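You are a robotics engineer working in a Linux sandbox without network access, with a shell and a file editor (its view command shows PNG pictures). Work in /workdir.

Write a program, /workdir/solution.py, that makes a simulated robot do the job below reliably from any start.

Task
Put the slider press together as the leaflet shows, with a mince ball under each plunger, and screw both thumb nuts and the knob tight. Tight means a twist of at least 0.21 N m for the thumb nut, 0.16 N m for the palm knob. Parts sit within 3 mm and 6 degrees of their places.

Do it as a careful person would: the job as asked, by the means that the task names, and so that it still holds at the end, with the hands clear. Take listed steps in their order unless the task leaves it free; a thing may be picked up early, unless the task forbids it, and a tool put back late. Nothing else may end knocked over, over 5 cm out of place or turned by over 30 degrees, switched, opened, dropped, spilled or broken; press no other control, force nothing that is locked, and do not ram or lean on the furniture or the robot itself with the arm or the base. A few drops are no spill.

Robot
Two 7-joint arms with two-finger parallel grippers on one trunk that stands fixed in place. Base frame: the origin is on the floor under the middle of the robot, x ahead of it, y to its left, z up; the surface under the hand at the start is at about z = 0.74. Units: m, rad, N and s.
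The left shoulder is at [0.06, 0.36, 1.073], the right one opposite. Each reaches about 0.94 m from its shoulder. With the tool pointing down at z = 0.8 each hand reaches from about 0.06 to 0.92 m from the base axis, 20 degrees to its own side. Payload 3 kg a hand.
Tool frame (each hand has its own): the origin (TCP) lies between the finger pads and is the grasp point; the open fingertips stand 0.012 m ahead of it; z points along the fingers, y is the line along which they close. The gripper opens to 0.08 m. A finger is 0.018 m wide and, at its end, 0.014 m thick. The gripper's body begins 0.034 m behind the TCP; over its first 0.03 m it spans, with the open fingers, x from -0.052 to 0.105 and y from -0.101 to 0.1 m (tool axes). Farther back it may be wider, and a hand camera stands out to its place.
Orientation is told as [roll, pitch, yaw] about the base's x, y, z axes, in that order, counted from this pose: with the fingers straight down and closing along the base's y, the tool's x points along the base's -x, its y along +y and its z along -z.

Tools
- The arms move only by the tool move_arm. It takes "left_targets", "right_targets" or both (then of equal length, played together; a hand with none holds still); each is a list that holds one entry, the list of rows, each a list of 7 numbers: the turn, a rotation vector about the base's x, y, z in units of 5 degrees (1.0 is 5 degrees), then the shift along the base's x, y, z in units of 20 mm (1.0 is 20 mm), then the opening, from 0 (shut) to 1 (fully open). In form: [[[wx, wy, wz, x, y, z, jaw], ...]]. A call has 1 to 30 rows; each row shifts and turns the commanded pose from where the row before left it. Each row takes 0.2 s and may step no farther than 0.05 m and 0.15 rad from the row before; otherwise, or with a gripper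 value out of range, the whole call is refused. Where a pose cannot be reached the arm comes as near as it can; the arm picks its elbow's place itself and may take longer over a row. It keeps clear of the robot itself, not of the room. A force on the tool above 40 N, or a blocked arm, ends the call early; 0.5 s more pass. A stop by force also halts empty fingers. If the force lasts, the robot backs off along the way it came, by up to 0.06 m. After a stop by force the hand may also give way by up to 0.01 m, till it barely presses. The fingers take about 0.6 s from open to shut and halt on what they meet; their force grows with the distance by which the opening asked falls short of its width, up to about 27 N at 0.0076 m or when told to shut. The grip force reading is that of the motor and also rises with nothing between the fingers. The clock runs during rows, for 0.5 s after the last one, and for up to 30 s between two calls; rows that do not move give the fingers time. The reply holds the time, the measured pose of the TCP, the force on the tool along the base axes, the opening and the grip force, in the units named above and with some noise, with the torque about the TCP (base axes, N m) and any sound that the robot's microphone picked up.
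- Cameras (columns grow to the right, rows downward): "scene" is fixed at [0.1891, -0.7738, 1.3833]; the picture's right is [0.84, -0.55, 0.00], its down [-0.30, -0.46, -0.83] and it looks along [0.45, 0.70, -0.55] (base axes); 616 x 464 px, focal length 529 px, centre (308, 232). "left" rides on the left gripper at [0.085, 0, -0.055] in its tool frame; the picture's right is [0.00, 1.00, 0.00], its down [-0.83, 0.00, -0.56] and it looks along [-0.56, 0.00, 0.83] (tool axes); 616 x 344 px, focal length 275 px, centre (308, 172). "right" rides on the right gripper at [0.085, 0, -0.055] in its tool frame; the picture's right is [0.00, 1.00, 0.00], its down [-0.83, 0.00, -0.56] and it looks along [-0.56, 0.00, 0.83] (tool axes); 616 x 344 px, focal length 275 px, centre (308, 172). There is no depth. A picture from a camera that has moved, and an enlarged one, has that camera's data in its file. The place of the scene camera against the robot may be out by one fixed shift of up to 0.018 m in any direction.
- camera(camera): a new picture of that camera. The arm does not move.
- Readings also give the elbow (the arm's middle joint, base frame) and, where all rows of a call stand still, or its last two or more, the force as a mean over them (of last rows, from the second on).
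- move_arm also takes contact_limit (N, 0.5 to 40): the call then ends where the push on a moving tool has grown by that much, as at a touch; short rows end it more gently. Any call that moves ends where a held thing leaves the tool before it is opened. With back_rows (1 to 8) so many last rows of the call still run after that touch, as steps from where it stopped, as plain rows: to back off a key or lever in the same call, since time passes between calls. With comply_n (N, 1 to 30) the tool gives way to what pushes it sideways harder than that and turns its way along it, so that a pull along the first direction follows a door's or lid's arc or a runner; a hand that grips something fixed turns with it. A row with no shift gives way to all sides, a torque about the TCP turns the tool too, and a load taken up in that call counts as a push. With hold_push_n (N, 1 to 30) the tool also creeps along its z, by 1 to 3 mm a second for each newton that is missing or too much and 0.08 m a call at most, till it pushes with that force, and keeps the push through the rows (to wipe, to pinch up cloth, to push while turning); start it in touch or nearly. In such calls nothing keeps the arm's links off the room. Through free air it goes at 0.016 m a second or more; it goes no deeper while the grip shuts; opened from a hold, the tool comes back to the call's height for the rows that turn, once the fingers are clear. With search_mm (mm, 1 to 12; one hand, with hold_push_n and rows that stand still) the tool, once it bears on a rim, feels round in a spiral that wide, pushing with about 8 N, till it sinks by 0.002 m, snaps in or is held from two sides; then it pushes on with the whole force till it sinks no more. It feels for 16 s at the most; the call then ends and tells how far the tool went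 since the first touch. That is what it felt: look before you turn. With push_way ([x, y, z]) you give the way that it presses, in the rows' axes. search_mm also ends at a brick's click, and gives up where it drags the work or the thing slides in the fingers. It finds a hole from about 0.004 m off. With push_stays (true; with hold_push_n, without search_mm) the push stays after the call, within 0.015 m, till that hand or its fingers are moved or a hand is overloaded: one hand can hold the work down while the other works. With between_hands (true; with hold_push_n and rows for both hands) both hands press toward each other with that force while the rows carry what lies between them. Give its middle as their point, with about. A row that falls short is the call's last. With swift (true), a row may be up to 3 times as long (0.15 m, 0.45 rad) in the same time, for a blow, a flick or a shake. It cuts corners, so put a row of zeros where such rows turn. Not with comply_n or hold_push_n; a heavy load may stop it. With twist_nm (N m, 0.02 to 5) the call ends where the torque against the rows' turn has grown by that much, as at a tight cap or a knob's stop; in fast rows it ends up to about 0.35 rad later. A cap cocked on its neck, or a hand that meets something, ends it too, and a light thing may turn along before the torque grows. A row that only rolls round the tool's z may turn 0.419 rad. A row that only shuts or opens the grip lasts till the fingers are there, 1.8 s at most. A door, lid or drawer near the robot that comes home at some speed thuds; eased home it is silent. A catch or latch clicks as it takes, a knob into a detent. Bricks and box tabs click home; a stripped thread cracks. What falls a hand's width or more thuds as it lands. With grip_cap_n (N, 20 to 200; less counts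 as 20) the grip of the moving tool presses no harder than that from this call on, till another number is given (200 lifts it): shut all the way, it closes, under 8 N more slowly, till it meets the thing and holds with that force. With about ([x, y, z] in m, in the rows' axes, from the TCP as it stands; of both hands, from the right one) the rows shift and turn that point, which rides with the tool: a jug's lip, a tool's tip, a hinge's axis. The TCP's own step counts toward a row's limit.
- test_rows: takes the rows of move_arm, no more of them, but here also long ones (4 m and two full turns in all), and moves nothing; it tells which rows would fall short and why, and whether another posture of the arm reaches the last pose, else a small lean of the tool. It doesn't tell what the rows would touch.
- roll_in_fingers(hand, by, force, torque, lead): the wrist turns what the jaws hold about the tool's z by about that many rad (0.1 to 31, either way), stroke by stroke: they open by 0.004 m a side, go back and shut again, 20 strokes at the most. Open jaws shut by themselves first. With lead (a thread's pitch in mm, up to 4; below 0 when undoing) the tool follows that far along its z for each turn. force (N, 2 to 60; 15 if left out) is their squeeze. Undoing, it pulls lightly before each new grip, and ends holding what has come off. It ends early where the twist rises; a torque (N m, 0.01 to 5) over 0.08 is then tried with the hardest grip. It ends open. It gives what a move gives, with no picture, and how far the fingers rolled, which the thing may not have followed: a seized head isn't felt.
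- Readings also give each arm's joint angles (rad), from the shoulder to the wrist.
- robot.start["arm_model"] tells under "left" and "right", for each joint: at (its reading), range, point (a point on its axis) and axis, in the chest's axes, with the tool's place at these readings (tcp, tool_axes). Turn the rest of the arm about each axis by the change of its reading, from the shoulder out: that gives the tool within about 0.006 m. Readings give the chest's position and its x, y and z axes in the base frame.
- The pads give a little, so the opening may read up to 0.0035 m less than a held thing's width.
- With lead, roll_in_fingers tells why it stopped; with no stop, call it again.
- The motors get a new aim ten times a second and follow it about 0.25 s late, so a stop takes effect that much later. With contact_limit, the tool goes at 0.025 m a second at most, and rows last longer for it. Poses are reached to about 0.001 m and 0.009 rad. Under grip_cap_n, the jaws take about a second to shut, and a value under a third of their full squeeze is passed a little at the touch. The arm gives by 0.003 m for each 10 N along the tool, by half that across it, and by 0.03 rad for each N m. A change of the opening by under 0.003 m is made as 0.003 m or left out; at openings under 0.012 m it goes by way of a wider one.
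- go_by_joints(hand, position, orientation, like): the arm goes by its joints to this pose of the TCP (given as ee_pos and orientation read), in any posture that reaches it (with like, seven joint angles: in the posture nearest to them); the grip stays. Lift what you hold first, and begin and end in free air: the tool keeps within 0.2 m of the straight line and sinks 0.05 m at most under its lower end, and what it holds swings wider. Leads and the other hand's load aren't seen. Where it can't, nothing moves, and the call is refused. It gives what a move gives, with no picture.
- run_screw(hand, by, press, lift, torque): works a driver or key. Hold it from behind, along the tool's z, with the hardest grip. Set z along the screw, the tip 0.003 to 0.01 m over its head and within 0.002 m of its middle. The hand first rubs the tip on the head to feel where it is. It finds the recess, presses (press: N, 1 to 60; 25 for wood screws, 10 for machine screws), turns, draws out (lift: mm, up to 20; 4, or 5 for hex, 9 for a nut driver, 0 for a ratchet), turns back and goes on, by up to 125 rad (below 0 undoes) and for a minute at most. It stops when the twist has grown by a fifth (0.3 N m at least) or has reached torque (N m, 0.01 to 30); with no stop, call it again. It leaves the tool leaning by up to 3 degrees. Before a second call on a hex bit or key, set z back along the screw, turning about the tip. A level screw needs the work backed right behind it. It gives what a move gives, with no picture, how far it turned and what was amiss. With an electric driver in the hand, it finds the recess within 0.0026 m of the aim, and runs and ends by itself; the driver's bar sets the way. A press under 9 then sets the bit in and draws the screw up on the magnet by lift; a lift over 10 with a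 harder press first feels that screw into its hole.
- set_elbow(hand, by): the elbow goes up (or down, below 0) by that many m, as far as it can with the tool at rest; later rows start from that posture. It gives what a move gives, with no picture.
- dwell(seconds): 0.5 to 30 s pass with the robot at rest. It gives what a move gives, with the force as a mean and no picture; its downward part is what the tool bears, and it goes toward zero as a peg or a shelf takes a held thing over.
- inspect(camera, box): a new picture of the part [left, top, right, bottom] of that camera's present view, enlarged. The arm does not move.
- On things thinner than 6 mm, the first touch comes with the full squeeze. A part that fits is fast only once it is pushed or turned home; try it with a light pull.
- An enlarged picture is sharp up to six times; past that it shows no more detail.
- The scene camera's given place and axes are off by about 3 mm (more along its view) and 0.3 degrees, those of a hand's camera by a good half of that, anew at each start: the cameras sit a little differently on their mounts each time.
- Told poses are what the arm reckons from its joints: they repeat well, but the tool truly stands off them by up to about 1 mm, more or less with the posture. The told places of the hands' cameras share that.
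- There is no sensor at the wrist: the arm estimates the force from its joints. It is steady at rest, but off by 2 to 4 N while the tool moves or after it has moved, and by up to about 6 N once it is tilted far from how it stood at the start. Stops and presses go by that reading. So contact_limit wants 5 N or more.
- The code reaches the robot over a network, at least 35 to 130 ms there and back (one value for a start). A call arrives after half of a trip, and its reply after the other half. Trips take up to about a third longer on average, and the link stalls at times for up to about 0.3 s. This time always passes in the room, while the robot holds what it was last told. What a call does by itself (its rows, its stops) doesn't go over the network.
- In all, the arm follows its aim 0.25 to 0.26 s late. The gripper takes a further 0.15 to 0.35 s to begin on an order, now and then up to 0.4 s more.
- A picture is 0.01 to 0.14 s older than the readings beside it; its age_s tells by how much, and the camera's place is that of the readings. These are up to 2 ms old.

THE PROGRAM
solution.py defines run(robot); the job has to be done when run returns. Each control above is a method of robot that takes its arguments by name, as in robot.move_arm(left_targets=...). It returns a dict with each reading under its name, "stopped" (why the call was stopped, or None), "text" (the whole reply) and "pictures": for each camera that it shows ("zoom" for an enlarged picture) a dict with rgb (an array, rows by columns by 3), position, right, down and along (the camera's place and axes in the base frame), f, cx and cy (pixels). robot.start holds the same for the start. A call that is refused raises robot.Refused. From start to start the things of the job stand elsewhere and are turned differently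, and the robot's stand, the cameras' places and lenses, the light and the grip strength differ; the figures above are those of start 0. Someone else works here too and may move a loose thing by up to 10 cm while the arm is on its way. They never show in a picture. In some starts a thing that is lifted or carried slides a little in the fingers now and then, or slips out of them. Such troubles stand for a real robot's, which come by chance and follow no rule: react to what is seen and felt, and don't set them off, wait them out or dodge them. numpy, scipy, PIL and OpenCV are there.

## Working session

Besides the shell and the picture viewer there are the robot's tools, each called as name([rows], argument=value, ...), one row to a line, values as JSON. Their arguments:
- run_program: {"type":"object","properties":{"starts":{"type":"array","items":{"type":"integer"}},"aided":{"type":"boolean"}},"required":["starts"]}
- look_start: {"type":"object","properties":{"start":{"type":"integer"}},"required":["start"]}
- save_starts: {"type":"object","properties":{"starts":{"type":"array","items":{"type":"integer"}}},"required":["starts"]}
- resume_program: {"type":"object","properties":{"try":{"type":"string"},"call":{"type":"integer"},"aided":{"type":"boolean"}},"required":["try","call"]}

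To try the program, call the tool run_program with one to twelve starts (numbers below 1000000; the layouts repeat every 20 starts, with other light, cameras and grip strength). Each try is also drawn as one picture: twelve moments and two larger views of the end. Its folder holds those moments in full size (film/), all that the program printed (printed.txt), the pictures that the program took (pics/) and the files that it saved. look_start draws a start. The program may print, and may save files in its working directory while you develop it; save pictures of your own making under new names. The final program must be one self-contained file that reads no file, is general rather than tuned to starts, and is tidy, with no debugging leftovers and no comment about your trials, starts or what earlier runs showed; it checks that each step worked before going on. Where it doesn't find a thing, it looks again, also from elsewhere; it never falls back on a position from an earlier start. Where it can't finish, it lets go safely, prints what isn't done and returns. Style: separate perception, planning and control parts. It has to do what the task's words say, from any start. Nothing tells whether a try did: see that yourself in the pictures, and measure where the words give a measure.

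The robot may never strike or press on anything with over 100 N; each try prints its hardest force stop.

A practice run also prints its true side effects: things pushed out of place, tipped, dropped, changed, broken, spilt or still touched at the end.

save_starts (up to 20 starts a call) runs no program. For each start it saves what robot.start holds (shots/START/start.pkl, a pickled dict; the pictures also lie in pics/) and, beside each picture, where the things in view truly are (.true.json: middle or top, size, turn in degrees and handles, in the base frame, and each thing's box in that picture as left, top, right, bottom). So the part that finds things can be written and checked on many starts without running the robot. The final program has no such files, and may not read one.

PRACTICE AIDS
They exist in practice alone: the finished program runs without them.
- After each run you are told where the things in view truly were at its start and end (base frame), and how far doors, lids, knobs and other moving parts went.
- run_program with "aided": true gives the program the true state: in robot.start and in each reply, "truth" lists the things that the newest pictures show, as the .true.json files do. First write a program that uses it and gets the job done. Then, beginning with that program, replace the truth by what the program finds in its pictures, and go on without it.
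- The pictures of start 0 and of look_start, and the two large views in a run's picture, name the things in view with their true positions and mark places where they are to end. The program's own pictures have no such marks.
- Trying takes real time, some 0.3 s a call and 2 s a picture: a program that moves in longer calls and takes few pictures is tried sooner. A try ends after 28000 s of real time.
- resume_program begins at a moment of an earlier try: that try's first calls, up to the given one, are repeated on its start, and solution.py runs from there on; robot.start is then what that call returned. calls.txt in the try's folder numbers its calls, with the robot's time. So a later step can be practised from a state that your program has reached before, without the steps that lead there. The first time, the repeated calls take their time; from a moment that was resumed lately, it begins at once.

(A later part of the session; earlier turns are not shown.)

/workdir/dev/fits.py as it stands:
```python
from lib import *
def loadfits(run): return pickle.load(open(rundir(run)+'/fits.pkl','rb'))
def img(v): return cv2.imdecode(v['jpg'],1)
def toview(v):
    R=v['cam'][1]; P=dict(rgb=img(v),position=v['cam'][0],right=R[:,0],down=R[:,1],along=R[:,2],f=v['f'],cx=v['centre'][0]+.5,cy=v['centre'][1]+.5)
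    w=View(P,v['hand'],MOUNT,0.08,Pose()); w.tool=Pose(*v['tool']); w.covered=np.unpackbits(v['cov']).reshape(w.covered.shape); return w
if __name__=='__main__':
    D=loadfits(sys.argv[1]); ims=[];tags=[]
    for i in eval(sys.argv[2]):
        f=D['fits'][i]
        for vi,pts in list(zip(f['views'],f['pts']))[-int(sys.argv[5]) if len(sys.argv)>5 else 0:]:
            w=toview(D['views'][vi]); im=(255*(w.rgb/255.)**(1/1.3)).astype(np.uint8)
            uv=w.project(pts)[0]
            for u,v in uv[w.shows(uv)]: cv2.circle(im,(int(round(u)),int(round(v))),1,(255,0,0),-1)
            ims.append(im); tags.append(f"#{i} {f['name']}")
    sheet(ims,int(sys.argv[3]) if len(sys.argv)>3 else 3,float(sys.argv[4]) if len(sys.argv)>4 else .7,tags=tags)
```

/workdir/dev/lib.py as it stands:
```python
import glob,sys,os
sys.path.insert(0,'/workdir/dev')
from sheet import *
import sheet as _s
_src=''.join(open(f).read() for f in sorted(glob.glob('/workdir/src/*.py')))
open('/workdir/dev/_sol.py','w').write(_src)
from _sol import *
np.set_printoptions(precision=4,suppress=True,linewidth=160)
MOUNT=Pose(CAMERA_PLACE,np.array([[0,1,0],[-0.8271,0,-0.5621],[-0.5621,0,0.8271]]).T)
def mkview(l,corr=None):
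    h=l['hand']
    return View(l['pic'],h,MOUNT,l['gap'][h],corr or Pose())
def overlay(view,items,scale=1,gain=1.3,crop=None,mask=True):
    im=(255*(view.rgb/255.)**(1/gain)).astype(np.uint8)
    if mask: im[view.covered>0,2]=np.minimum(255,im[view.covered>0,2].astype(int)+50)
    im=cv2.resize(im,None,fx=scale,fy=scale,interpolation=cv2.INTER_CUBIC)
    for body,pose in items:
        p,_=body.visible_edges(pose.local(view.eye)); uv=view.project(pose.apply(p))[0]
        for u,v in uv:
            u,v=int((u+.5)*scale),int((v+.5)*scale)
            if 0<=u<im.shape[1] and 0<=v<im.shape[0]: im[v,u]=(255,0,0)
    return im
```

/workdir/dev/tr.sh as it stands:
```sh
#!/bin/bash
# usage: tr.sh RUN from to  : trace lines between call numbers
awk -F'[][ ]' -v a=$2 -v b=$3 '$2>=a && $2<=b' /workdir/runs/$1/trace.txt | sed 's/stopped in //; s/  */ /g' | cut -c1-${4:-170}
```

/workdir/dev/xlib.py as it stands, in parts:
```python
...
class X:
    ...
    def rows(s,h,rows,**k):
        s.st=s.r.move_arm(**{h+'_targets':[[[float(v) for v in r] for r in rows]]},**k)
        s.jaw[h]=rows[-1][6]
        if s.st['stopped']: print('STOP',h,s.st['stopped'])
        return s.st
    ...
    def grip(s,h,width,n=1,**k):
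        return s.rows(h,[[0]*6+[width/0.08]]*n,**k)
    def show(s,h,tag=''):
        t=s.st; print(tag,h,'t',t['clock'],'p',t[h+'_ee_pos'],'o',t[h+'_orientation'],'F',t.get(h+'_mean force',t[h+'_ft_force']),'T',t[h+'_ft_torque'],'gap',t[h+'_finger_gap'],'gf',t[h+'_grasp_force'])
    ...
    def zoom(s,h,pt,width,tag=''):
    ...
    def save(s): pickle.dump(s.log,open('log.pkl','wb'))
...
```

```bash
cd /workdir && dev/tr.sh 012_start0 408 459; echo; dev/tr.sh 012_start13 432 492 | grep -v held
```

```text
[410 510] fit#99 part bar sup0.83 n326 d [ 0.5 -0.1 0. ] rot [0. 0. 0.]
[412 514] move l [450.7 290.2 12.9] F [ 1. -1.1 -0.7] Tz-0.08 gap49.9 gf0 
[412 514] feel short-0.5 drift [ -0.3 -0.5 -30.9]
[413 514] fit#100 part bar sup0.83 n476 d [ 0.5 0.1 -0.2] rot [0. 0. 0.]
[415 516] lineup 2 [ 1.2 -1.5 -0.6] [-0.2 -0.1 -0.2] yaw-56
[416 518] move l [449.1 291.5 12.2] F [-1. -2.2 2.9] Tz-0.23 gap35.8 gf27 
[417 518] fit#101 held bar sup0.74 n113 d [ 0.3 -0.8 0.4] rot [ 0. -0. 0.]
[417 518] fit#102 held bar sup0.74 n113 d [-0. -0. -0.] rot [0. 0. 0.]
[418 519] INSERT bar 0
[420 523] elbow out [ 291.9 252.9 1277.1] 0.070
[421 524] set_ l [584.5 -90.5 182.2] F [ 0.4 -2.6 -4.8] Tz-0.14 gap35.8 gf27 
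[422 524] fit#103 held bar sup0.81 n115 d [ 0.1 -0. 0.2] rot [ 0.1 -0. -0.1]
[423 526] lineup 1 [ 0.4 -0.1 7.9] [-0.1 -0. 0. ] yaw-89
[424 528] move l [582.2 -89.7 146.6] F [ 1.1 -1.5 -3.4] Tz-0.09 gap35.8 gf27 
[424 528] feel short0.4 drift [ -0.8 -0.3 -31. ]
[425 529] lineup 1 [-0. -0.2 7.7] [-0.1 -0. 0. ] yaw-89
[426 530] move l [582.7 -89.4 128.6] F [ 0.6 -1. -4.1] Tz-0.15 gap35.8 gf28 
[426 530] feel short0.4 drift [ 0.1 0.1 -9.3]
[427 531] move l [582.8 -89.4 128.8] F [ 0.4 -1.5 -0.2] Tz-0.13 gap43.8 gf0 
[429 532] fit#104 part bar sup0.93 n293 d [-0.1 0. -0.2] rot [ 0.1 -0.2 0.1]
[429 532] SEATED bar [0.1 0. 0.2] tilt0.3 true-[-0.1 2.6 8.2] tilt0
[436 538] fit#105 mark sup0.64 n220 d [-0.1 0.2 -0.1] rot [0. 0. 0.1]
[436 538] fit#106 part bar sup0.64 n535 d [ 0.2 0.9 -0.2] rot [-0. -0. -0.1]
[436 538] TAKE bush left [430.7 213. 740. ] yaw-22 lean0
[439 543] fit#107 part bush sup0.81 n264 d [0.4 0.6 0.5] rot [0. 0. 0.]
[441 546] move l [431. 215.6 24.5] F [ 0.6 -1. 0. ] Tz-0.17 gap41.0 gf0 
[441 546] feel short-0.2 drift [ 0.4 0.1 -20.6]
[442 546] fit#108 part bush sup0.83 n543 d [-0. 0.3 0.1] rot [0. 0. 0.]
[443 547] move l [431. 215.7 24.7] F [ 0.7 -0.7 0.1] Tz-0.16 gap26.9 gf27 
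[444 547] fit#109 held bush sup0.90 n182 d [-0. 0.2 -0. ] rot [ 0. 0. -0.]
[444 547] fit#110 held bush sup0.90 n182 d [-0. -0. -0.] rot [-0. -0. -0.]
[445 548] INSERT bush -0.135
[450 553] fit#111 mark sup0.61 n176 d [-0.2 0.4 -0.2] rot [0. 0. 0.]
[451 553] fit#112 held bush sup0.89 n182 d [0. 0. 0.] rot [-0.1 -0. -0. ]
[452 555] lineup 1 [0.3 0.4 7.9] [-0.2 -0. -0.1] yaw-29
[453 558] move l [582.9 46.6 149.5] F [ 1. -1.1 -2.9] Tz-0.09 gap26.6 gf27 row 10 (left hand): TOUCH
[453 558] feel short7.4 drift [ 0.3 -0.8 -40. ]
[459 562] fit#113 mark sup0.21 n176 d [ 0.4 -0.9 -0.2] rot [0. 0. 0.]
[459 562] MISHAP the place for the guide bush is not where it was

[432 569] fit#108 part bar sup0.76 n292 d [-0. -0.1 -0. ] rot [-0.1 -0.3 -0. ]
[432 569] SEATED bar [0. 0.1 0. ] tilt0.3 true-[ 1.5 -0.1 6.6] tilt0
[439 575] fit#109 mark sup0.75 n205 d [ 0. -0.3 -0.2] rot [-0. 0. -0.1]
[439 575] fit#110 part bar sup0.81 n525 d [-0.4 0.8 -0. ] rot [ 0. -0. 0.1]
[441 580] elbow out [ 294. 236.1 1264.1] 0.037
[442 580] set_ l [641.1 -62.6 179.8] F [-0.6 1.2 -0.5] Tz0.03 gap49.8 gf0 
[445 584] lineup 3 [0. 0.3 0.5] [-0.2 -0.1 0.1] yaw-95
[446 585] move l [642.1 -60.8 131.5] F [-0.4 1.9 0.8] Tz0.01 gap35.7 gf33 
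[452 590] lineup 5 [-0.4 0.6 -0.6] [-0. 0.2 -0.1] yaw-95
[453 592] move l [642.6 -62.2 132.1] F [-1.2 1.4 -0.2] Tz-0.14 gap43.8 gf0 
[461 599] fit#113 mark sup0.74 n208 d [-0.2 -0.1 -0.2] rot [-0. -0. -0.]
[461 599] fit#114 part bar sup0.89 n526 d [-0.2 -1.2 0.8] rot [-0. -0. -0.2]
[461 599] TAKE bush right [766.8 -34.7 740. ] yaw142 lean0
[462 606] elbow out [ -50.1 405.1 1377.1] 0.052
[463 607] set_ l [423.9 381.5 360.6] F [-1.1 1.4 0. ] Tz-0.10 gap43.8 gf0 
[466 613] fit#115 part bush sup0.83 n266 d [-0.2 0.1 0.2] rot [0. 0. 0.]
[468 616] move r [766.1 -36.9 25.4] F [-1.1 2.2 1.5] Tz-0.10 gap42.3 gf0 
[468 616] feel short0.2 drift [ -0. -0.1 -20.4]
[469 616] fit#116 part bush sup0.84 n546 d [ 0.3 -0.1 -0.3] rot [0. 0. 0.]
[471 618] lineup 2 [-0.6 -1.3 0.5] [-0.1 -0.2 0.2] yaw142
[472 620] move r [766.9 -35.9 26. ] F [-1.1 1.3 1. ] Tz-0.14 gap27.0 gf33 
[474 621] INSERT bush -0.135
[479 629] fit#119 mark sup0.60 n176 d [-1.6 -0.2 0.3] rot [0. 0. 0.]
[483 632] lineup 3 [ 0. -0.2 4.2] [-0.1 -0. 0.1] yaw10
[484 635] move r [ 631.8 -195.5 153. ] F [-0.6 1.2 0.2] Tz0.23 gap27.0 gf33 row 8 (right hand): TOUCH
[484 635] feel short9.1 drift [ -0. -0.7 -34.6]
[490 640] fit#121 mark sup0.59 n176 d [ 0.2 -0.2 -0.1] rot [0. 0. 0.]
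```

```bash
cd /workdir && python3 dev/fits.py 12:0 "[106,111,113]" 3 0.7 0
```

```text
(no output)
```

View /workdir/v/a.png

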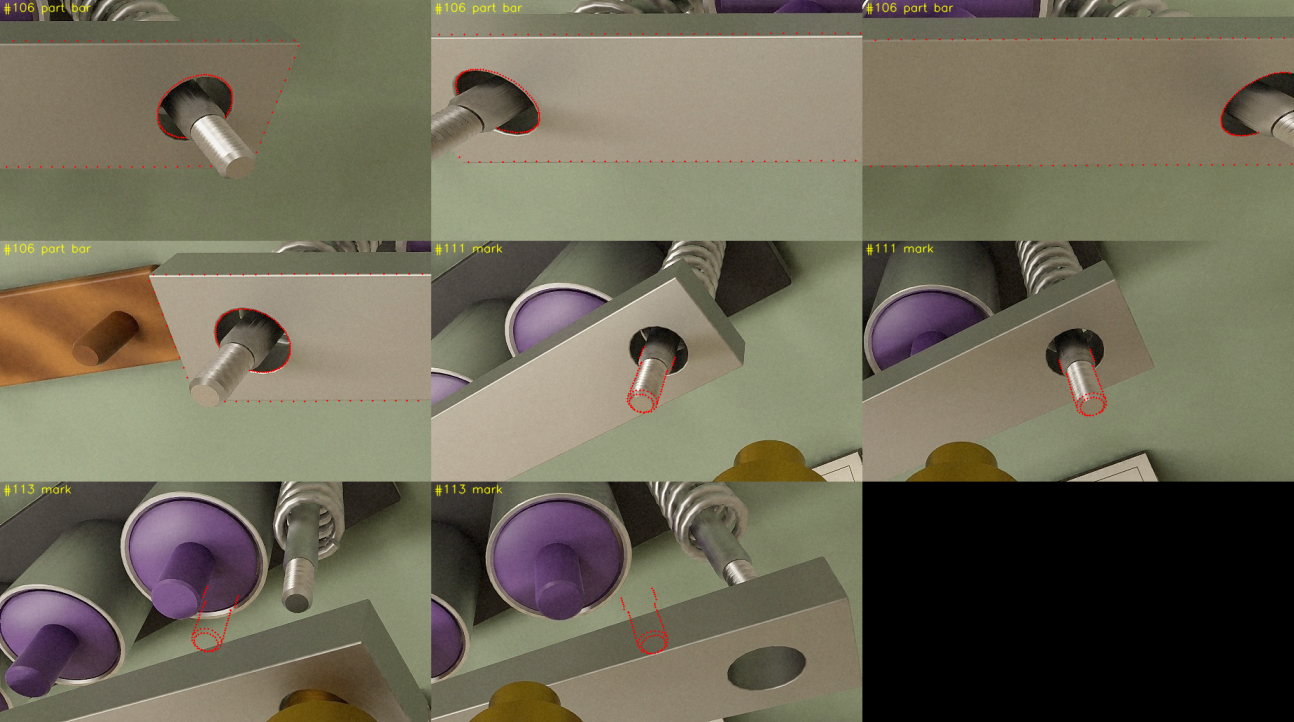

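```bash
cd /workdir && ls runs/006_start0 && grep -n -i -A14 "bush" runs/006_start0/trace.txt 2>/dev/null | grep -E "move|bush" | tail -40 | cut -c1-200; cat dev/e6.py | head -30; cat dev/xlib.py | head -50
```

```text
calls.txt
film
film.png
fits.pkl
pics
printed.txt
solution.py
trace.txt
1:[41 56] survey base [582.  -89.3 739.6] -89.7 {'disc': 3, 'ring': 3, 'ball': 3, 'plunger': 3, 'spring': 2, 'bar': 1, 'bush': 2, 'nut': 2, 'knob': 1}
4-[45 71]     move r z15.7 F [ 1.2  0.2 -0.4] Tz-0.02 gap69.1 gf0 
8-[50 76]     move r z16.0 F [0.6 0.9 0.6] Tz-0.02 gap51.2 gf27 
14-[61 85]     move r z34.0 F [0.2 0.2 0.6] Tz-0.07 gap51.2 gf27 stopped in row 2 (right hand): the force on the tool changed by as much as was asked; the commanded pose now lies on the row's line, as
222:[395 488] survey base [582.  -92.3 739.5] -89.7 {'disc': 0, 'ring': 0, 'ball': 0, 'plunger': 0, 'spring': 0, 'bar': 1, 'bush': 2, 'nut': 2, 'knob': 1}
224-[396 495]     move l z359.6 F [ 0.3 -1.1 -0.5] Tz-0.10 gap26.2 gf0 
225-[397 496]     move r z359.0 F [ 0.5  1.9 -1.2] Tz0.07 gap32.3 gf0 
226:[416 514] survey base [582.3 -89.4 739.5] -89.7 {'disc': 0, 'ring': 0, 'ball': 0, 'plunger': 0, 'spring': 0, 'bar': 1, 'bush': 2, 'nut': 2, 'knob': 1}
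229-[420 528]     move l z12.9 F [ 0.2 -1.2  0.1] Tz-0.10 gap52.2 gf0 
233-[425 533]     move l z13.5 F [-0.7 -1.8 -0.3] Tz-0.17 gap35.8 gf27 
239-[436 545]     move l z129.4 F [ 0.5 -1.5 -1.3] Tz-0.24 gap35.8 gf27 
242:[439 547] TAKE guide bush right [431.  213.5 739.3] yaw60
243:[442 558]     fit#81 guide bush sup0.80 n163 d_tool [-0.9  1.4  0.7] rot [0. 0. 0.]
244-[444 561]     move r z23.6 F [-1.3  0.4  0.4] Tz0.00 gap44.2 gf0 
246:[445 561]     fit#82 guide bush sup0.74 n341 d_tool [ 0.4 -0.1 -0.8] rot [0. 0. 0.]
248-[449 566]     move r z24.9 F [ 0.6 -0.1  0.1] Tz0.01 gap27.2 gf27 
249:[451 567]     fit#83 guide bush sup0.79 n116 d_tool [-1.4  0.2  0.6] rot [-0.5 -0.8  0. ]
250:[451 567] PUT guide bush -0.135
252:[456 572]     fit#85 guide bush sup0.78 n116 d_tool [-0.2 -0.6  0.5] rot [-0.2 -0.   0. ]
254-[460 577]     move r z151.6 F [-0.7  0.4 -1.9] Tz-0.04 gap27.2 gf27 stopped in row 8 (right hand): the force on the tool changed by as much as was asked; the commanded pose now lies on the row's l
256-[461 579]     move r z152.9 F [ 1.2 -0.6 -1. ] Tz-0.12 gap36.2 gf0 
257:[463 580] TAKE guide bush right [ 469.  -262.6  738.8] yaw15
258:[465 584]     fit#86 guide bush sup0.84 n165 d_tool [-1.1 -0.2  0. ] rot [0. 0. 0.]
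259-[467 586]     move r z23.9 F [0.9 1.9 0.6] Tz0.12 gap44.2 gf0 
261:[468 586]     fit#87 guide bush sup0.78 n343 d_tool [ 0.1  0.1 -0.5] rot [0. 0. 0.]
263-[472 591]     move r z24.3 F [ 2.1 -0.1 -1.1] Tz0.12 gap27.2 gf26 
264:[474 592]     fit#88 guide bush sup0.72 n117 d_tool [-0.9 -0.4  0.6] rot [-0.1 -0.7 -0. ]
265:[474 592] PUT guide bush 0.135
267:[479 596]     fit#90 guide bush sup0.79 n115 d_tool [-0.5 -0.5  0.4] rot [ 0.1 -0.   0. ]
269-[483 602]     move r z142.5 F [ 0.4  1.5 -0.3] Tz-0.02 gap27.2 gf26 stopped in row 9 (right hand): the force on the tool changed by as much as was asked; the commanded pose now lies on the row's l
271-[484 604]     move r z142.5 F [-1.1  0.6 -0.1] Tz-0.03 gap36.2 gf0 
274-[491 616]     move l z15.0 F [ 0.4 -0.9 -0.4] Tz-0.07 gap48.0 gf0 
278-[494 619]     move l z16.0 F [-0.1 -0.2 -0.2] Tz-0.11 gap30.7 gf27 

np.set_printoptions(precision=1, suppress=True, linewidth=200)
def run(robot):
    link=Link(robot); arms=[Arm(link,h) for h in HANDS]; f=open('trace.txt','w')
    for arm in arms:
        other=arms[1-arms.index(arm)]; other.move(other.reach.rest); s=arm.reach.side
        for x,y,z,yaw in ((0.5,0.1,0.93,-60),(0.62,-0.1,0.96,-30),(0.45,0.0,0.92,20)):
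            pose=Pose([x,y*s,z],tool_axes(s*yaw*DEG)); foot=np.array([0,0,0.02])
            radial=heading(arm.reach.bearing(pose.p)); tang=np.cross(UP,radial)
            for name,run in (('diag',[*(2.5*MM*tang+8*MM*UP),0,0,1*DEG]),('diag2',[*(3*MM*tang+3*MM*radial+6*MM*UP),0,0,1.5*DEG]),('vert',[0,0,10*MM,0,0,0])):
                arm.move(pose.shifted([0.02,0.03,0.03])); bias=np.zeros(6); out=[]
                for k in range(4):
                    aim=pose.twisted(bias); arm.move(aim.twisted(np.array(run)),aim,step=0.015)
                    m=pose.apply(foot)-arm.tool.apply(foot); w=wrap(tool_yaw(pose)-tool_yaw(arm.tool))
                    out.append('(%.1f %.1f y%.2f)'%(m@radial/MM,m@tang/MM,w/DEG)); bias+=[*m,0,0,w]
                for d in (0.004,0.015):
                    arm.feel_down(z-d); m=pose.apply(foot)-arm.tool.apply(foot); out.append('| %.1f %.1f y%.2f'%(m@radial/MM,m@tang/MM,wrap(tool_yaw(pose)-tool_yaw(arm.tool))/DEG))
                print(arm.hand[0],x,name,*out,file=f,flush=True)
import numpy as np, pickle, time
from scipy.spatial.transform import Rotation as Rot
R0=np.diag([-1.,1,-1])
def down(yaw=0,pitch=0,roll=0):
    return Rot.from_euler('z',yaw,degrees=True).as_matrix()@Rot.from_euler('y',pitch,degrees=True).as_matrix()@Rot.from_euler('x',roll,degrees=True).as_matrix()@R0
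class X:
    def __init__(s,robot):
        s.r=robot; s.st=robot.start; s.jaw={'left':1.,'right':1.}; s.log=[]
        if 'left_ee_pos' not in s.st: s.st=robot.dwell(seconds=0.5)
        for h in s.jaw:
            s.jaw[h]=1.0 if s.st[h+'_finger_gap']>0.078 else (0.0 if s.st[h+'_grasp_force']>5 else s.st[h+'_finger_gap']/0.08)
    def pose(s,h):
        return np.array(s.st[h+'_ee_pos']),Rot.from_euler('xyz',s.st[h+'_orientation']).as_matrix()@R0
    def rows(s,h,rows,**k):
        s.st=s.r.move_arm(**{h+'_targets':[[[float(v) for v in r] for r in rows]]},**k)
        s.jaw[h]=rows[-1][6]
        if s.st['stopped']: print('STOP',h,s.st['stopped'])
        return s.st
    def go(s,h,p=None,R=None,jaw=None,step=0.04,still=1,**k):
        p0,Ra=s.pose(h)
        p=p0 if p is None else np.array(p,float); R=Ra if R is None else R
        w=Rot.from_matrix(R@Ra.T).as_rotvec(); d=p-p0
        n=int(max(1,np.ceil(np.linalg.norm(d)/step),np.ceil(np.linalg.norm(w)/0.14)))
        j=s.jaw[h] if jaw is None else jaw
        rows=[[*(w/n/np.radians(5)),*(d/n/0.02),j]]*n+[[0]*6+[j]]*still
        for i in range(0,len(rows),30):
            s.rows(h,rows[i:i+30],**k)
            if s.st['stopped']: break
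        return s.st
    def grip(s,h,width,n=1,**k):
        return s.rows(h,[[0]*6+[width/0.08]]*n,**k)
    def show(s,h,tag=''):
        t=s.st; print(tag,h,'t',t['clock'],'p',t[h+'_ee_pos'],'o',t[h+'_orientation'],'F',t.get(h+'_mean force',t[h+'_ft_force']),'T',t[h+'_ft_torque'],'gap',t[h+'_finger_gap'],'gf',t[h+'_grasp_force'])
    def cam(s,h):
        p,R=s.pose(h)
        return p+R@[0.085,0,-0.055],R@np.array([[0,1,0],[-0.8278,0,-0.561],[-0.561,0,0.8278]]).T
    def pic(s,h,tag=''):
        r=s.r.camera(camera=h); P=r['pictures'][h]; s.keep(h,tag,P,r); return P
    def keep(s,h,tag,P,r):
        s.log.append(dict(tag=tag,hand=h,pic=P,truth=r.get('truth'),poses={k:s.pose(k) for k in s.jaw},gap={k:s.st[k+'_finger_gap'] for k in s.jaw}))
    def zoom(s,h,pt,width,tag=''):
        if h=='scene':
            P=s.scene; c=P['position']; A=np.array([P['right'],P['down'],P['along']]).T; f=P['f']; W,H=616,464
        else:
            c,A=s.cam(h); f=275.4; W,H=616,344
        q=A.T@(np.array(pt)-c); u=W/2+f*q[0]/q[2]; v=H/2+f*q[1]/q[2]
        w=min(W,max(W/6,f*width/q[2])); hh=w*H/W
        l=np.clip(u-w/2,0,W-w); t=np.clip(v-hh/2,0,H-hh)
        r=s.r.inspect(camera=h,box=[int(l),int(t),int(l+w),int(t+hh)]); P=r['pictures']['zoom']; s.keep(h,tag,P,r); return P
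    def save(s): pickle.dump(s.log,open('log.pkl','wb'))
```

```bash
cd /workdir && cat > dev/e7.py <<'EOF'

def run(robot):
    x=X(robot); h='left'; x.jaw[h]=0.0
    x.show(h,'start')
    x.rows(h,[[0,0,0,0,0,-0.25,0]]*6+[[0]*7]*3)
    for k in range(12):
        x.rows(h,[[0,0,0,0,0,-0.065,0]]+[[0]*7]*3)
        s=x.st; print(k,np.round(np.array(s[h+'_ee_pos'])*1000-[0,0,740],1),s[h+'_ft_force'],s[h+'_ft_torque'])
        if k in (0,3,6,9,11): x.zoom(h,np.array(s[h+'_ee_pos'])-[0,0,0.02],0.09,str(k))
        if s[h+'_ft_force'][2]>14: break
    x.grip(h,0.036); x.show(h,'open')
    x.rows(h,[[0,0,0,0,0,0.5,0.45]]*2)
    x.zoom(h,np.array(s[h+'_ee_pos'])-[0,0,0.02],0.09,'end')
    x.save()
EOF
cat dev/xlib.py dev/e7.py > solution.py
```

```text
(no output)
```

resume_program(try="012_start0", call=452, aided=true)

```text
start 0: the program ran to its end; ended at 577 s after 21 calls; force stops 0; side effects: none; picture: runs/013_start0/film.png
truly, at the start (base frame, m): press base middle [0.583, -0.089, 0.817], turned -89.0 degrees; lifter disc middle [0.37, -0.113, 0.746], turned -137.0 degrees; mould ring middle [0.701, -0.091, 0.773], turned 113.0 degrees; mince ball middle [0.393, -0.319, 0.76], turned -161.0 degrees; plunger middle [0.638, 0.255, 0.761], turned -70.0 degrees; lifter disc middle [0.408, 0.423, 0.746], turned 173.0 degrees; mould ring middle [0.614, 0.141, 0.773], turned -178.0 degrees; mince ball middle [0.571, -0.452, 0.766], turned -55.0 degrees; plunger middle [0.687, 0.111, 0.761], turned 86.0 degrees; lifter disc middle [0.423, 0.311, 0.746], turned 36.0 degrees; mould ring middle [0.754, 0.254, 0.773], turned -163.0 degrees; mince ball middle [0.708, -0.216, 0.76], turned 104.0 degrees; plunger middle [0.665, 0.379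, 0.761], turned -107.0 degrees; press bar middle [0.452, -0.042, 0.753], turned -86.0 degrees; press spring middle [0.759, -0.438, 0.789], turned -14.0 degrees; guide bush middle [0.47, -0.262, 0.75], turned -72.0 degrees
truly, at the end (base frame, m): press base middle [0.583, -0.089, 0.817], turned -89.0 degrees; mould ring middle [0.584, -0.168, 0.791], turned 151.0 degrees; plunger middle [0.583, -0.09, 0.831], turned -107.0 degrees; mould ring middle [0.582, -0.008, 0.791], turned 175.0 degrees; plunger middle [0.584, -0.168, 0.831], turned 95.0 degrees; lifter disc middle [0.582, -0.008, 0.764], turned -8.0 degrees; mould ring middle [0.583, -0.089, 0.791], turned 168.0 degrees; mince ball middle [0.583, -0.088, 0.79], turned 105.0 degrees; plunger middle [0.582, -0.009, 0.831], turned -166.0 degrees; press bar middle [0.583, -0.088, 0.869], turned -89.0 degrees; press spring middle [0.582, 0.048, 0.807], turned 31.0 degrees; guide bush middle [0.47, -0.262, 0.75], turned -72.0 degrees; press spring middle [0.585, -0.223, 0.807], turned -178.0 degrees; guide bush middle [0.582, 0.046, 0.877], turned -42.0 degrees; thumb nut middle [0.378, 0.028, 0.748], turned 57.0 degrees; thumb nut middle [0.371, 0.095, 0.748], turned 147.0 degrees
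start left t 554.7 p [0.5826, 0.0475, 0.9296] o [-0.004, -0.004, -0.513] F [-0.5, -0.4, -0.7] T [0.24, -0.28, -0.1] gap 0.0269 gf 26.3
0 [582.   47.1 158.3] [-0.2, -1.3, -0.6] [0.4, -0.06, -0.19]
1 [582.3  46.9 156.9] [0.5, -1.3, -0.9] [0.31, -0.04, -0.19]
2 [582.1  47.  155.9] [0.6, -1.1, -0.5] [0.27, -0.08, -0.2]
3 [582.2  47.2 154.6] [0.3, -0.8, -0.4] [0.23, -0.13, -0.21]
4 [582.1  47.  153.5] [-0.2, -0.5, 0.4] [0.24, -0.15, -0.27]
5 [582.   47.  153.5] [-0.3, -0.6, 2.7] [0.28, -0.13, -0.25]
6 [582.2  46.9 153.5] [-1.6, 0.5, 6.7] [0.27, -0.12, -0.24]
7 [582.7  46.8 152.1] [-0.1, -0.7, 5.8] [0.31, 0.04, -0.28]
8 [582.8  46.5 151.1] [-0.5, -0.8, 6.2] [0.34, 0.1, -0.28]
9 [582.7  46.5 150.6] [0.8, -1.3, 7.0] [0.28, 0.09, -0.35]
10 [582.7  46.5 150.6] [0.0, -0.7, 9.8] [0.28, 0.11, -0.34]
11 [582.7  46.4 150.6] [-0.7, -0.2, 11.6] [0.29, 0.13, -0.32]
open left t 576.2 p [0.5828, 0.0466, 0.8904] o [-0.002, -0.009, -0.513] F [0.97, -1.23, 0.61] T [0.27, 0.1, -0.35] gap 0.0365 gf 0.1
```

```bash
cd /workdir && python3 dev/sheet.py 13 "range(6)" 2 1.0
```

```text
(no output)
```

View /workdir/v/a.png

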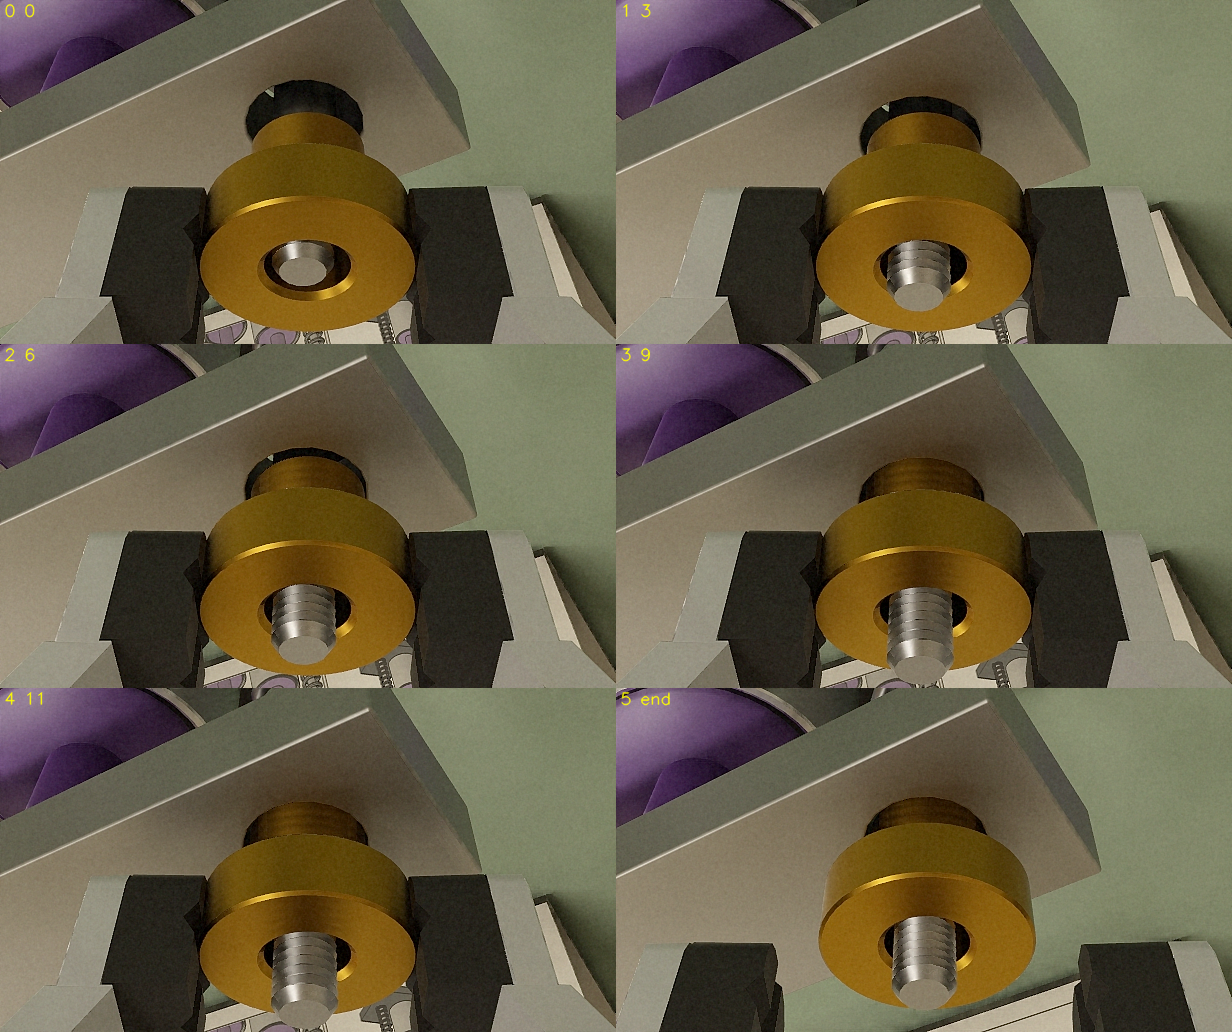

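```bash
cd /workdir && cat > dev/e7.py <<'EOF'

def tr(x,h):
    r=x.r.camera(camera=h); return [(t['name'].split()[-1],round(t['foot_top_z'][0]*1000-740),round(t['foot_top_z'][1]*1000-740),t['tilt']) for t in r['truth'] if t['name'].split()[-1] in ('bar','bush','plunger','spring') and t['foot_top_z'][1]>0.8]
def run(robot):
    x=X(robot); h='left'; x.jaw[h]=0.0
    x.rows(h,[[0,0,0,0,0,-0.25,0]]*7+[[0]*7]*3)
    for k in range(22):
        x.rows(h,[[0,0,0,0,0,-0.065,0]]+[[0]*7]*3)
        s=x.st; print(k,np.round(np.array(s[h+'_ee_pos'])*1000-[0,0,740],1),s[h+'_ft_force'],tr(x,h) if k%4==3 else '')
        if s[h+'_ft_force'][2]>27: break
    x.zoom(h,np.array(s[h+'_ee_pos'])-[0,0,0.02],0.09,str(k))
    x.grip(h,0.036); x.show(h,'open')
    x.rows(h,[[0,0,0,0,0,0.5,0.45]]*2)
    x.zoom(h,np.array(s[h+'_ee_pos'])-[0,0,0.02],0.09,'end'); print(tr(x,h))
    x.save()
EOF
cat dev/xlib.py dev/e7.py > solution.py
```

```text
(no output)
```

resume_program(try="012_start0", call=452, aided=true)

```text
start 0: the program ran to its end; ended at 592 s after 33 calls; force stops 1, the hardest at 40 N; side effects: none; picture: runs/014_start0/film.png
truly, at the start (base frame, m): press base middle [0.583, -0.089, 0.817], turned -89.0 degrees; lifter disc middle [0.37, -0.113, 0.746], turned -137.0 degrees; mould ring middle [0.701, -0.091, 0.773], turned 113.0 degrees; mince ball middle [0.393, -0.319, 0.76], turned -161.0 degrees; plunger middle [0.638, 0.255, 0.761], turned -70.0 degrees; lifter disc middle [0.408, 0.423, 0.746], turned 173.0 degrees; mould ring middle [0.614, 0.141, 0.773], turned -178.0 degrees; mince ball middle [0.571, -0.452, 0.766], turned -55.0 degrees; plunger middle [0.687, 0.111, 0.761], turned 86.0 degrees; lifter disc middle [0.423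, 0.311, 0.746], turned 36.0 degrees; mould ring middle [0.754, 0.254, 0.773], turned -163.0 degrees; mince ball middle [0.708, -0.216, 0.76], turned 104.0 degrees; plunger middle [0.665, 0.379, 0.761], turned -107.0 degrees; press bar middle [0.452, -0.042, 0.753], turned -86.0 degrees; press spring middle [0.759, -0.438, 0.789], turned -14.0 degrees; guide bush middle [0.47, -0.262, 0.75], turned -72.0 degrees
truly, at the end (base frame, m): press base middle [0.583, -0.089, 0.817], turned -89.0 degrees; mould ring middle [0.584, -0.168, 0.791], turned 151.0 degrees; plunger middle [0.584, -0.09, 0.831], turned -107.0 degrees; mould ring middle [0.582, -0.008, 0.791], turned 175.0 degrees; plunger middle [0.584, -0.168, 0.831], turned 95.0 degrees; mould ring middle [0.583, -0.089, 0.791], turned 168.0 degrees; plunger middle [0.583, -0.009, 0.831], turned -166.0 degrees; press bar middle [0.583, -0.088, 0.869], turned -89.0 degrees; press spring middle [0.582, 0.048, 0.807], turned 31.0 degrees; guide bush middle [0.47, -0.262, 0.75], turned -72.0 degrees; press spring middle [0.585, -0.224, 0.807], turned -178.0 degrees; guide bush middle [0.582, 0.046, 0.873], turned -44.0 degrees; thumb nut middle [0.378, 0.028, 0.748], turned 57.0 degrees; thumb nut middle [0.371, 0.095, 0.748], turned 147.0 degrees; palm knob middle [0.415, -0.236, 0.761], turned 67.0 degrees; leaflet middle [0.873, -0.163, 0.873], turned -90.0 degrees
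0 [582.3  46.9 153.2] [0.6, -1.3, -1.1] 
1 [582.3  46.9 153.2] [0.4, -1.1, 1.6] 
2 [582.4  46.9 153.2] [-0.2, -0.5, 3.6] 
3 [582.6  46.7 151.7] [0.2, -0.8, 4.3] [('plunger', 71, 112, 0), ('plunger', 71, 112, 0), ('plunger', 71, 112, 0), ('bar', 116, 142, 0), ('spring', 18, 116, 0), ('spring', 18, 116, 0), ('bush', 127, 149, 2)]
4 [582.7  46.5 150.7] [-0.5, -0.5, 4.7] 
5 [582.6  46.5 150.5] [0.2, -1.3, 6.7] 
6 [582.7  46.5 150.5] [-0.5, -0.9, 8.8] 
7 [582.7  46.5 150.5] [-1.3, -0.3, 10.7] [('plunger', 71, 112, 0), ('plunger', 71, 112, 0), ('plunger', 71, 112, 0), ('bar', 116, 142, 0), ('spring', 18, 116, 0), ('spring', 18, 116, 0), ('bush', 125, 148, 3)]
8 [582.9  46.1 149.7] [-0.9, -0.6, 11.8] 
9 [582.9  46.1 148. ] [-0.6, -0.5, 12.3] 
10 [582.9  46.1 147.7] [-2.3, -1.0, 14.8] 
11 [583.1  46.  147.4] [-3.0, -0.6, 16.2] [('plunger', 71, 112, 0), ('plunger', 71, 112, 0), ('plunger', 71, 112, 0), ('bar', 116, 142, 0), ('spring', 18, 116, 0), ('spring', 18, 116, 0), ('bush', 122, 146, 6)]
12 [583.2  45.9 147.1] [-3.2, -0.5, 16.4] 
13 [583.7  45.9 145.2] [-2.6, -1.3, 15.7] 
14 [583.7  45.8 144.8] [-1.1, -1.7, 18.2] 
15 [583.5  45.9 144.1] [-2.3, -1.1, 19.8] [('plunger', 71, 112, 0), ('plunger', 71, 112, 0), ('plunger', 71, 112, 0), ('bar', 116, 142, 0), ('spring', 18, 116, 0), ('spring', 18, 116, 0), ('bush', 121, 146, 6)]
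16 [583.5  45.9 144.1] [-2.6, -0.9, 20.8] 
STOP left stopped in row 3 (left hand): the force on the tool passed its limit at 40 N (the readings are from after the stop); the commanded pose is now the measured one
17 [583.7  45.7 142.1] [1.1, -1.6, 0.2] 
18 [583.7  45.7 142.1] [0.4, -0.9, 2.6] 
19 [583.7  45.7 142.1] [-1.5, 0.1, 7.1] [('plunger', 71, 112, 0), ('plunger', 71, 112, 0), ('plunger', 71, 112, 0), ('bar', 116, 142, 0), ('spring', 18, 116, 0), ('spring', 18, 116, 0), ('bush', 121, 146, 6)]
20 [583.7  45.6 142.1] [-2.2, 0.6, 8.9] 
21 [583.7  45.6 142.1] [-2.8, 1.0, 11.0] 
open left t 590.6 p [0.5837, 0.0457, 0.8822] o [0.0, -0.011, -0.515] F [0.37, -0.99, 0.89] T [0.3, -0.25, -0.11] gap 0.0358 gf 0.1
[('plunger', 71, 112, 0), ('plunger', 71, 112, 0), ('plunger', 71, 112, 0), ('bar', 116, 142, 0), ('spring', 18, 116, 0), ('spring', 18, 116, 0), ('bush', 121, 146, 6)]
```

```bash
cd /workdir; grep -h -A9 "TAKE ball" runs/012_start15/trace.txt | grep -E "TAKE|move|MISH" | sed 's/stopped in //; s/  */ /g' | cut -c1-150; for r in 011_start0 011_start1 012_start13 012_start14; do grep -A9 "TAKE ball" runs/$r/trace.txt | grep -oE "gap(3[0-9]|4[0-4])\.[0-9] gf[0-9]+" | tr '\n' ' '; grep -m1 -oE "gap5[01].[0-9] gf[0-9]+" runs/$r/trace.txt; done; grep -m1 -oE "gap5[01].[0-9] gf[0-9]+" runs/012_start15/trace.txt
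```

```text
[232 296] TAKE ball right [ 379.4 -381.5 740. ] yaw-7 lean0
[239 310] move r [ 378.3 -382.2 27. ] F [ 0.5 -1.8 1.4] Tz0.09 gap55.1 gf0 
[241 311] move r [ 378.3 -382.2 27.2] F [ 0.5 -1.9 1.4] Tz0.06 gap38.8 gf7 
[257 325] TAKE ball right [ 579. -335. 745.1] yaw-38 lean0
[262 335] move r [ 577.5 -333.5 33.3] F [0.2 1.5 0.2] Tz0.03 gap54.7 gf0 
[266 338] move r [ 577.4 -336. 31.8] F [ 0.6 -1.5 -0.9] Tz0.00 gap38.4 gf3 row 1 (right hand): the held thing left the tool
[267 339] move r [ 577.4 -336. 31.8] F [ 0.5 -1.6 -0.9] Tz-0.02 gap55.1 gf0 
[267 339] MISHAP the fingers did not close on the mince ball
[289 364] TAKE ball right [ 577.9 -266.5 747.5] yaw38 lean0
[294 384] move r [ 573.4 -266.5 35. ] F [-0.2 -0.5 -0.1] Tz0.15 gap55.1 gf0 
[298 387] move r [ 573.2 -267.6 35. ] F [-0.7 -0.7 -0.7] Tz0.11 gap38.8 gf8 
[312 401] TAKE ball right [ 576.5 -335.3 745.4] yaw-0 lean0
[317 410] move r [ 576.3 -336.8 31.9] F [ 0. -2.6 1.3] Tz0.00 gap54.7 gf0 
[321 414] move r [ 576.2 -337.8 33.2] F [ 0.8 -3.2 1.3] Tz0.06 gap38.4 gf3 row 1 (right hand): the held thing left the tool
[322 415] move r [ 576.2 -337.8 33.2] F [ 0.8 -3.2 1.3] Tz0.06 gap55.1 gf0 
[322 415] MISHAP the fingers did not close on the mince ball
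[344 438] TAKE ball right [ 576.7 -337.2 745.4] yaw-0 lean0
[349 457] move r [ 576.8 -340.2 32.9] F [ 1.2 -1.9 -0.5] Tz0.01 gap55.1 gf0 
[351 459] move r [ 576.9 -340.3 32.7] F [ 0.8 -2.7 -0.2] Tz0.01 gap38.8 gf8 
gap39.7 gf4 gap39.0 gf5 gap39.7 gf4 gap51.2 gf27
gap39.1 gf5 gap39.6 gf5 gap39.1 gf5 gap51.1 gf33
gap39.6 gf5 gap39.6 gf5 gap39.6 gf6 gap50.7 gf33
gap40.9 gf11 gap39.5 gf6 gap39.5 gf7 gap51.2 gf37
gap51.2 gf38
```

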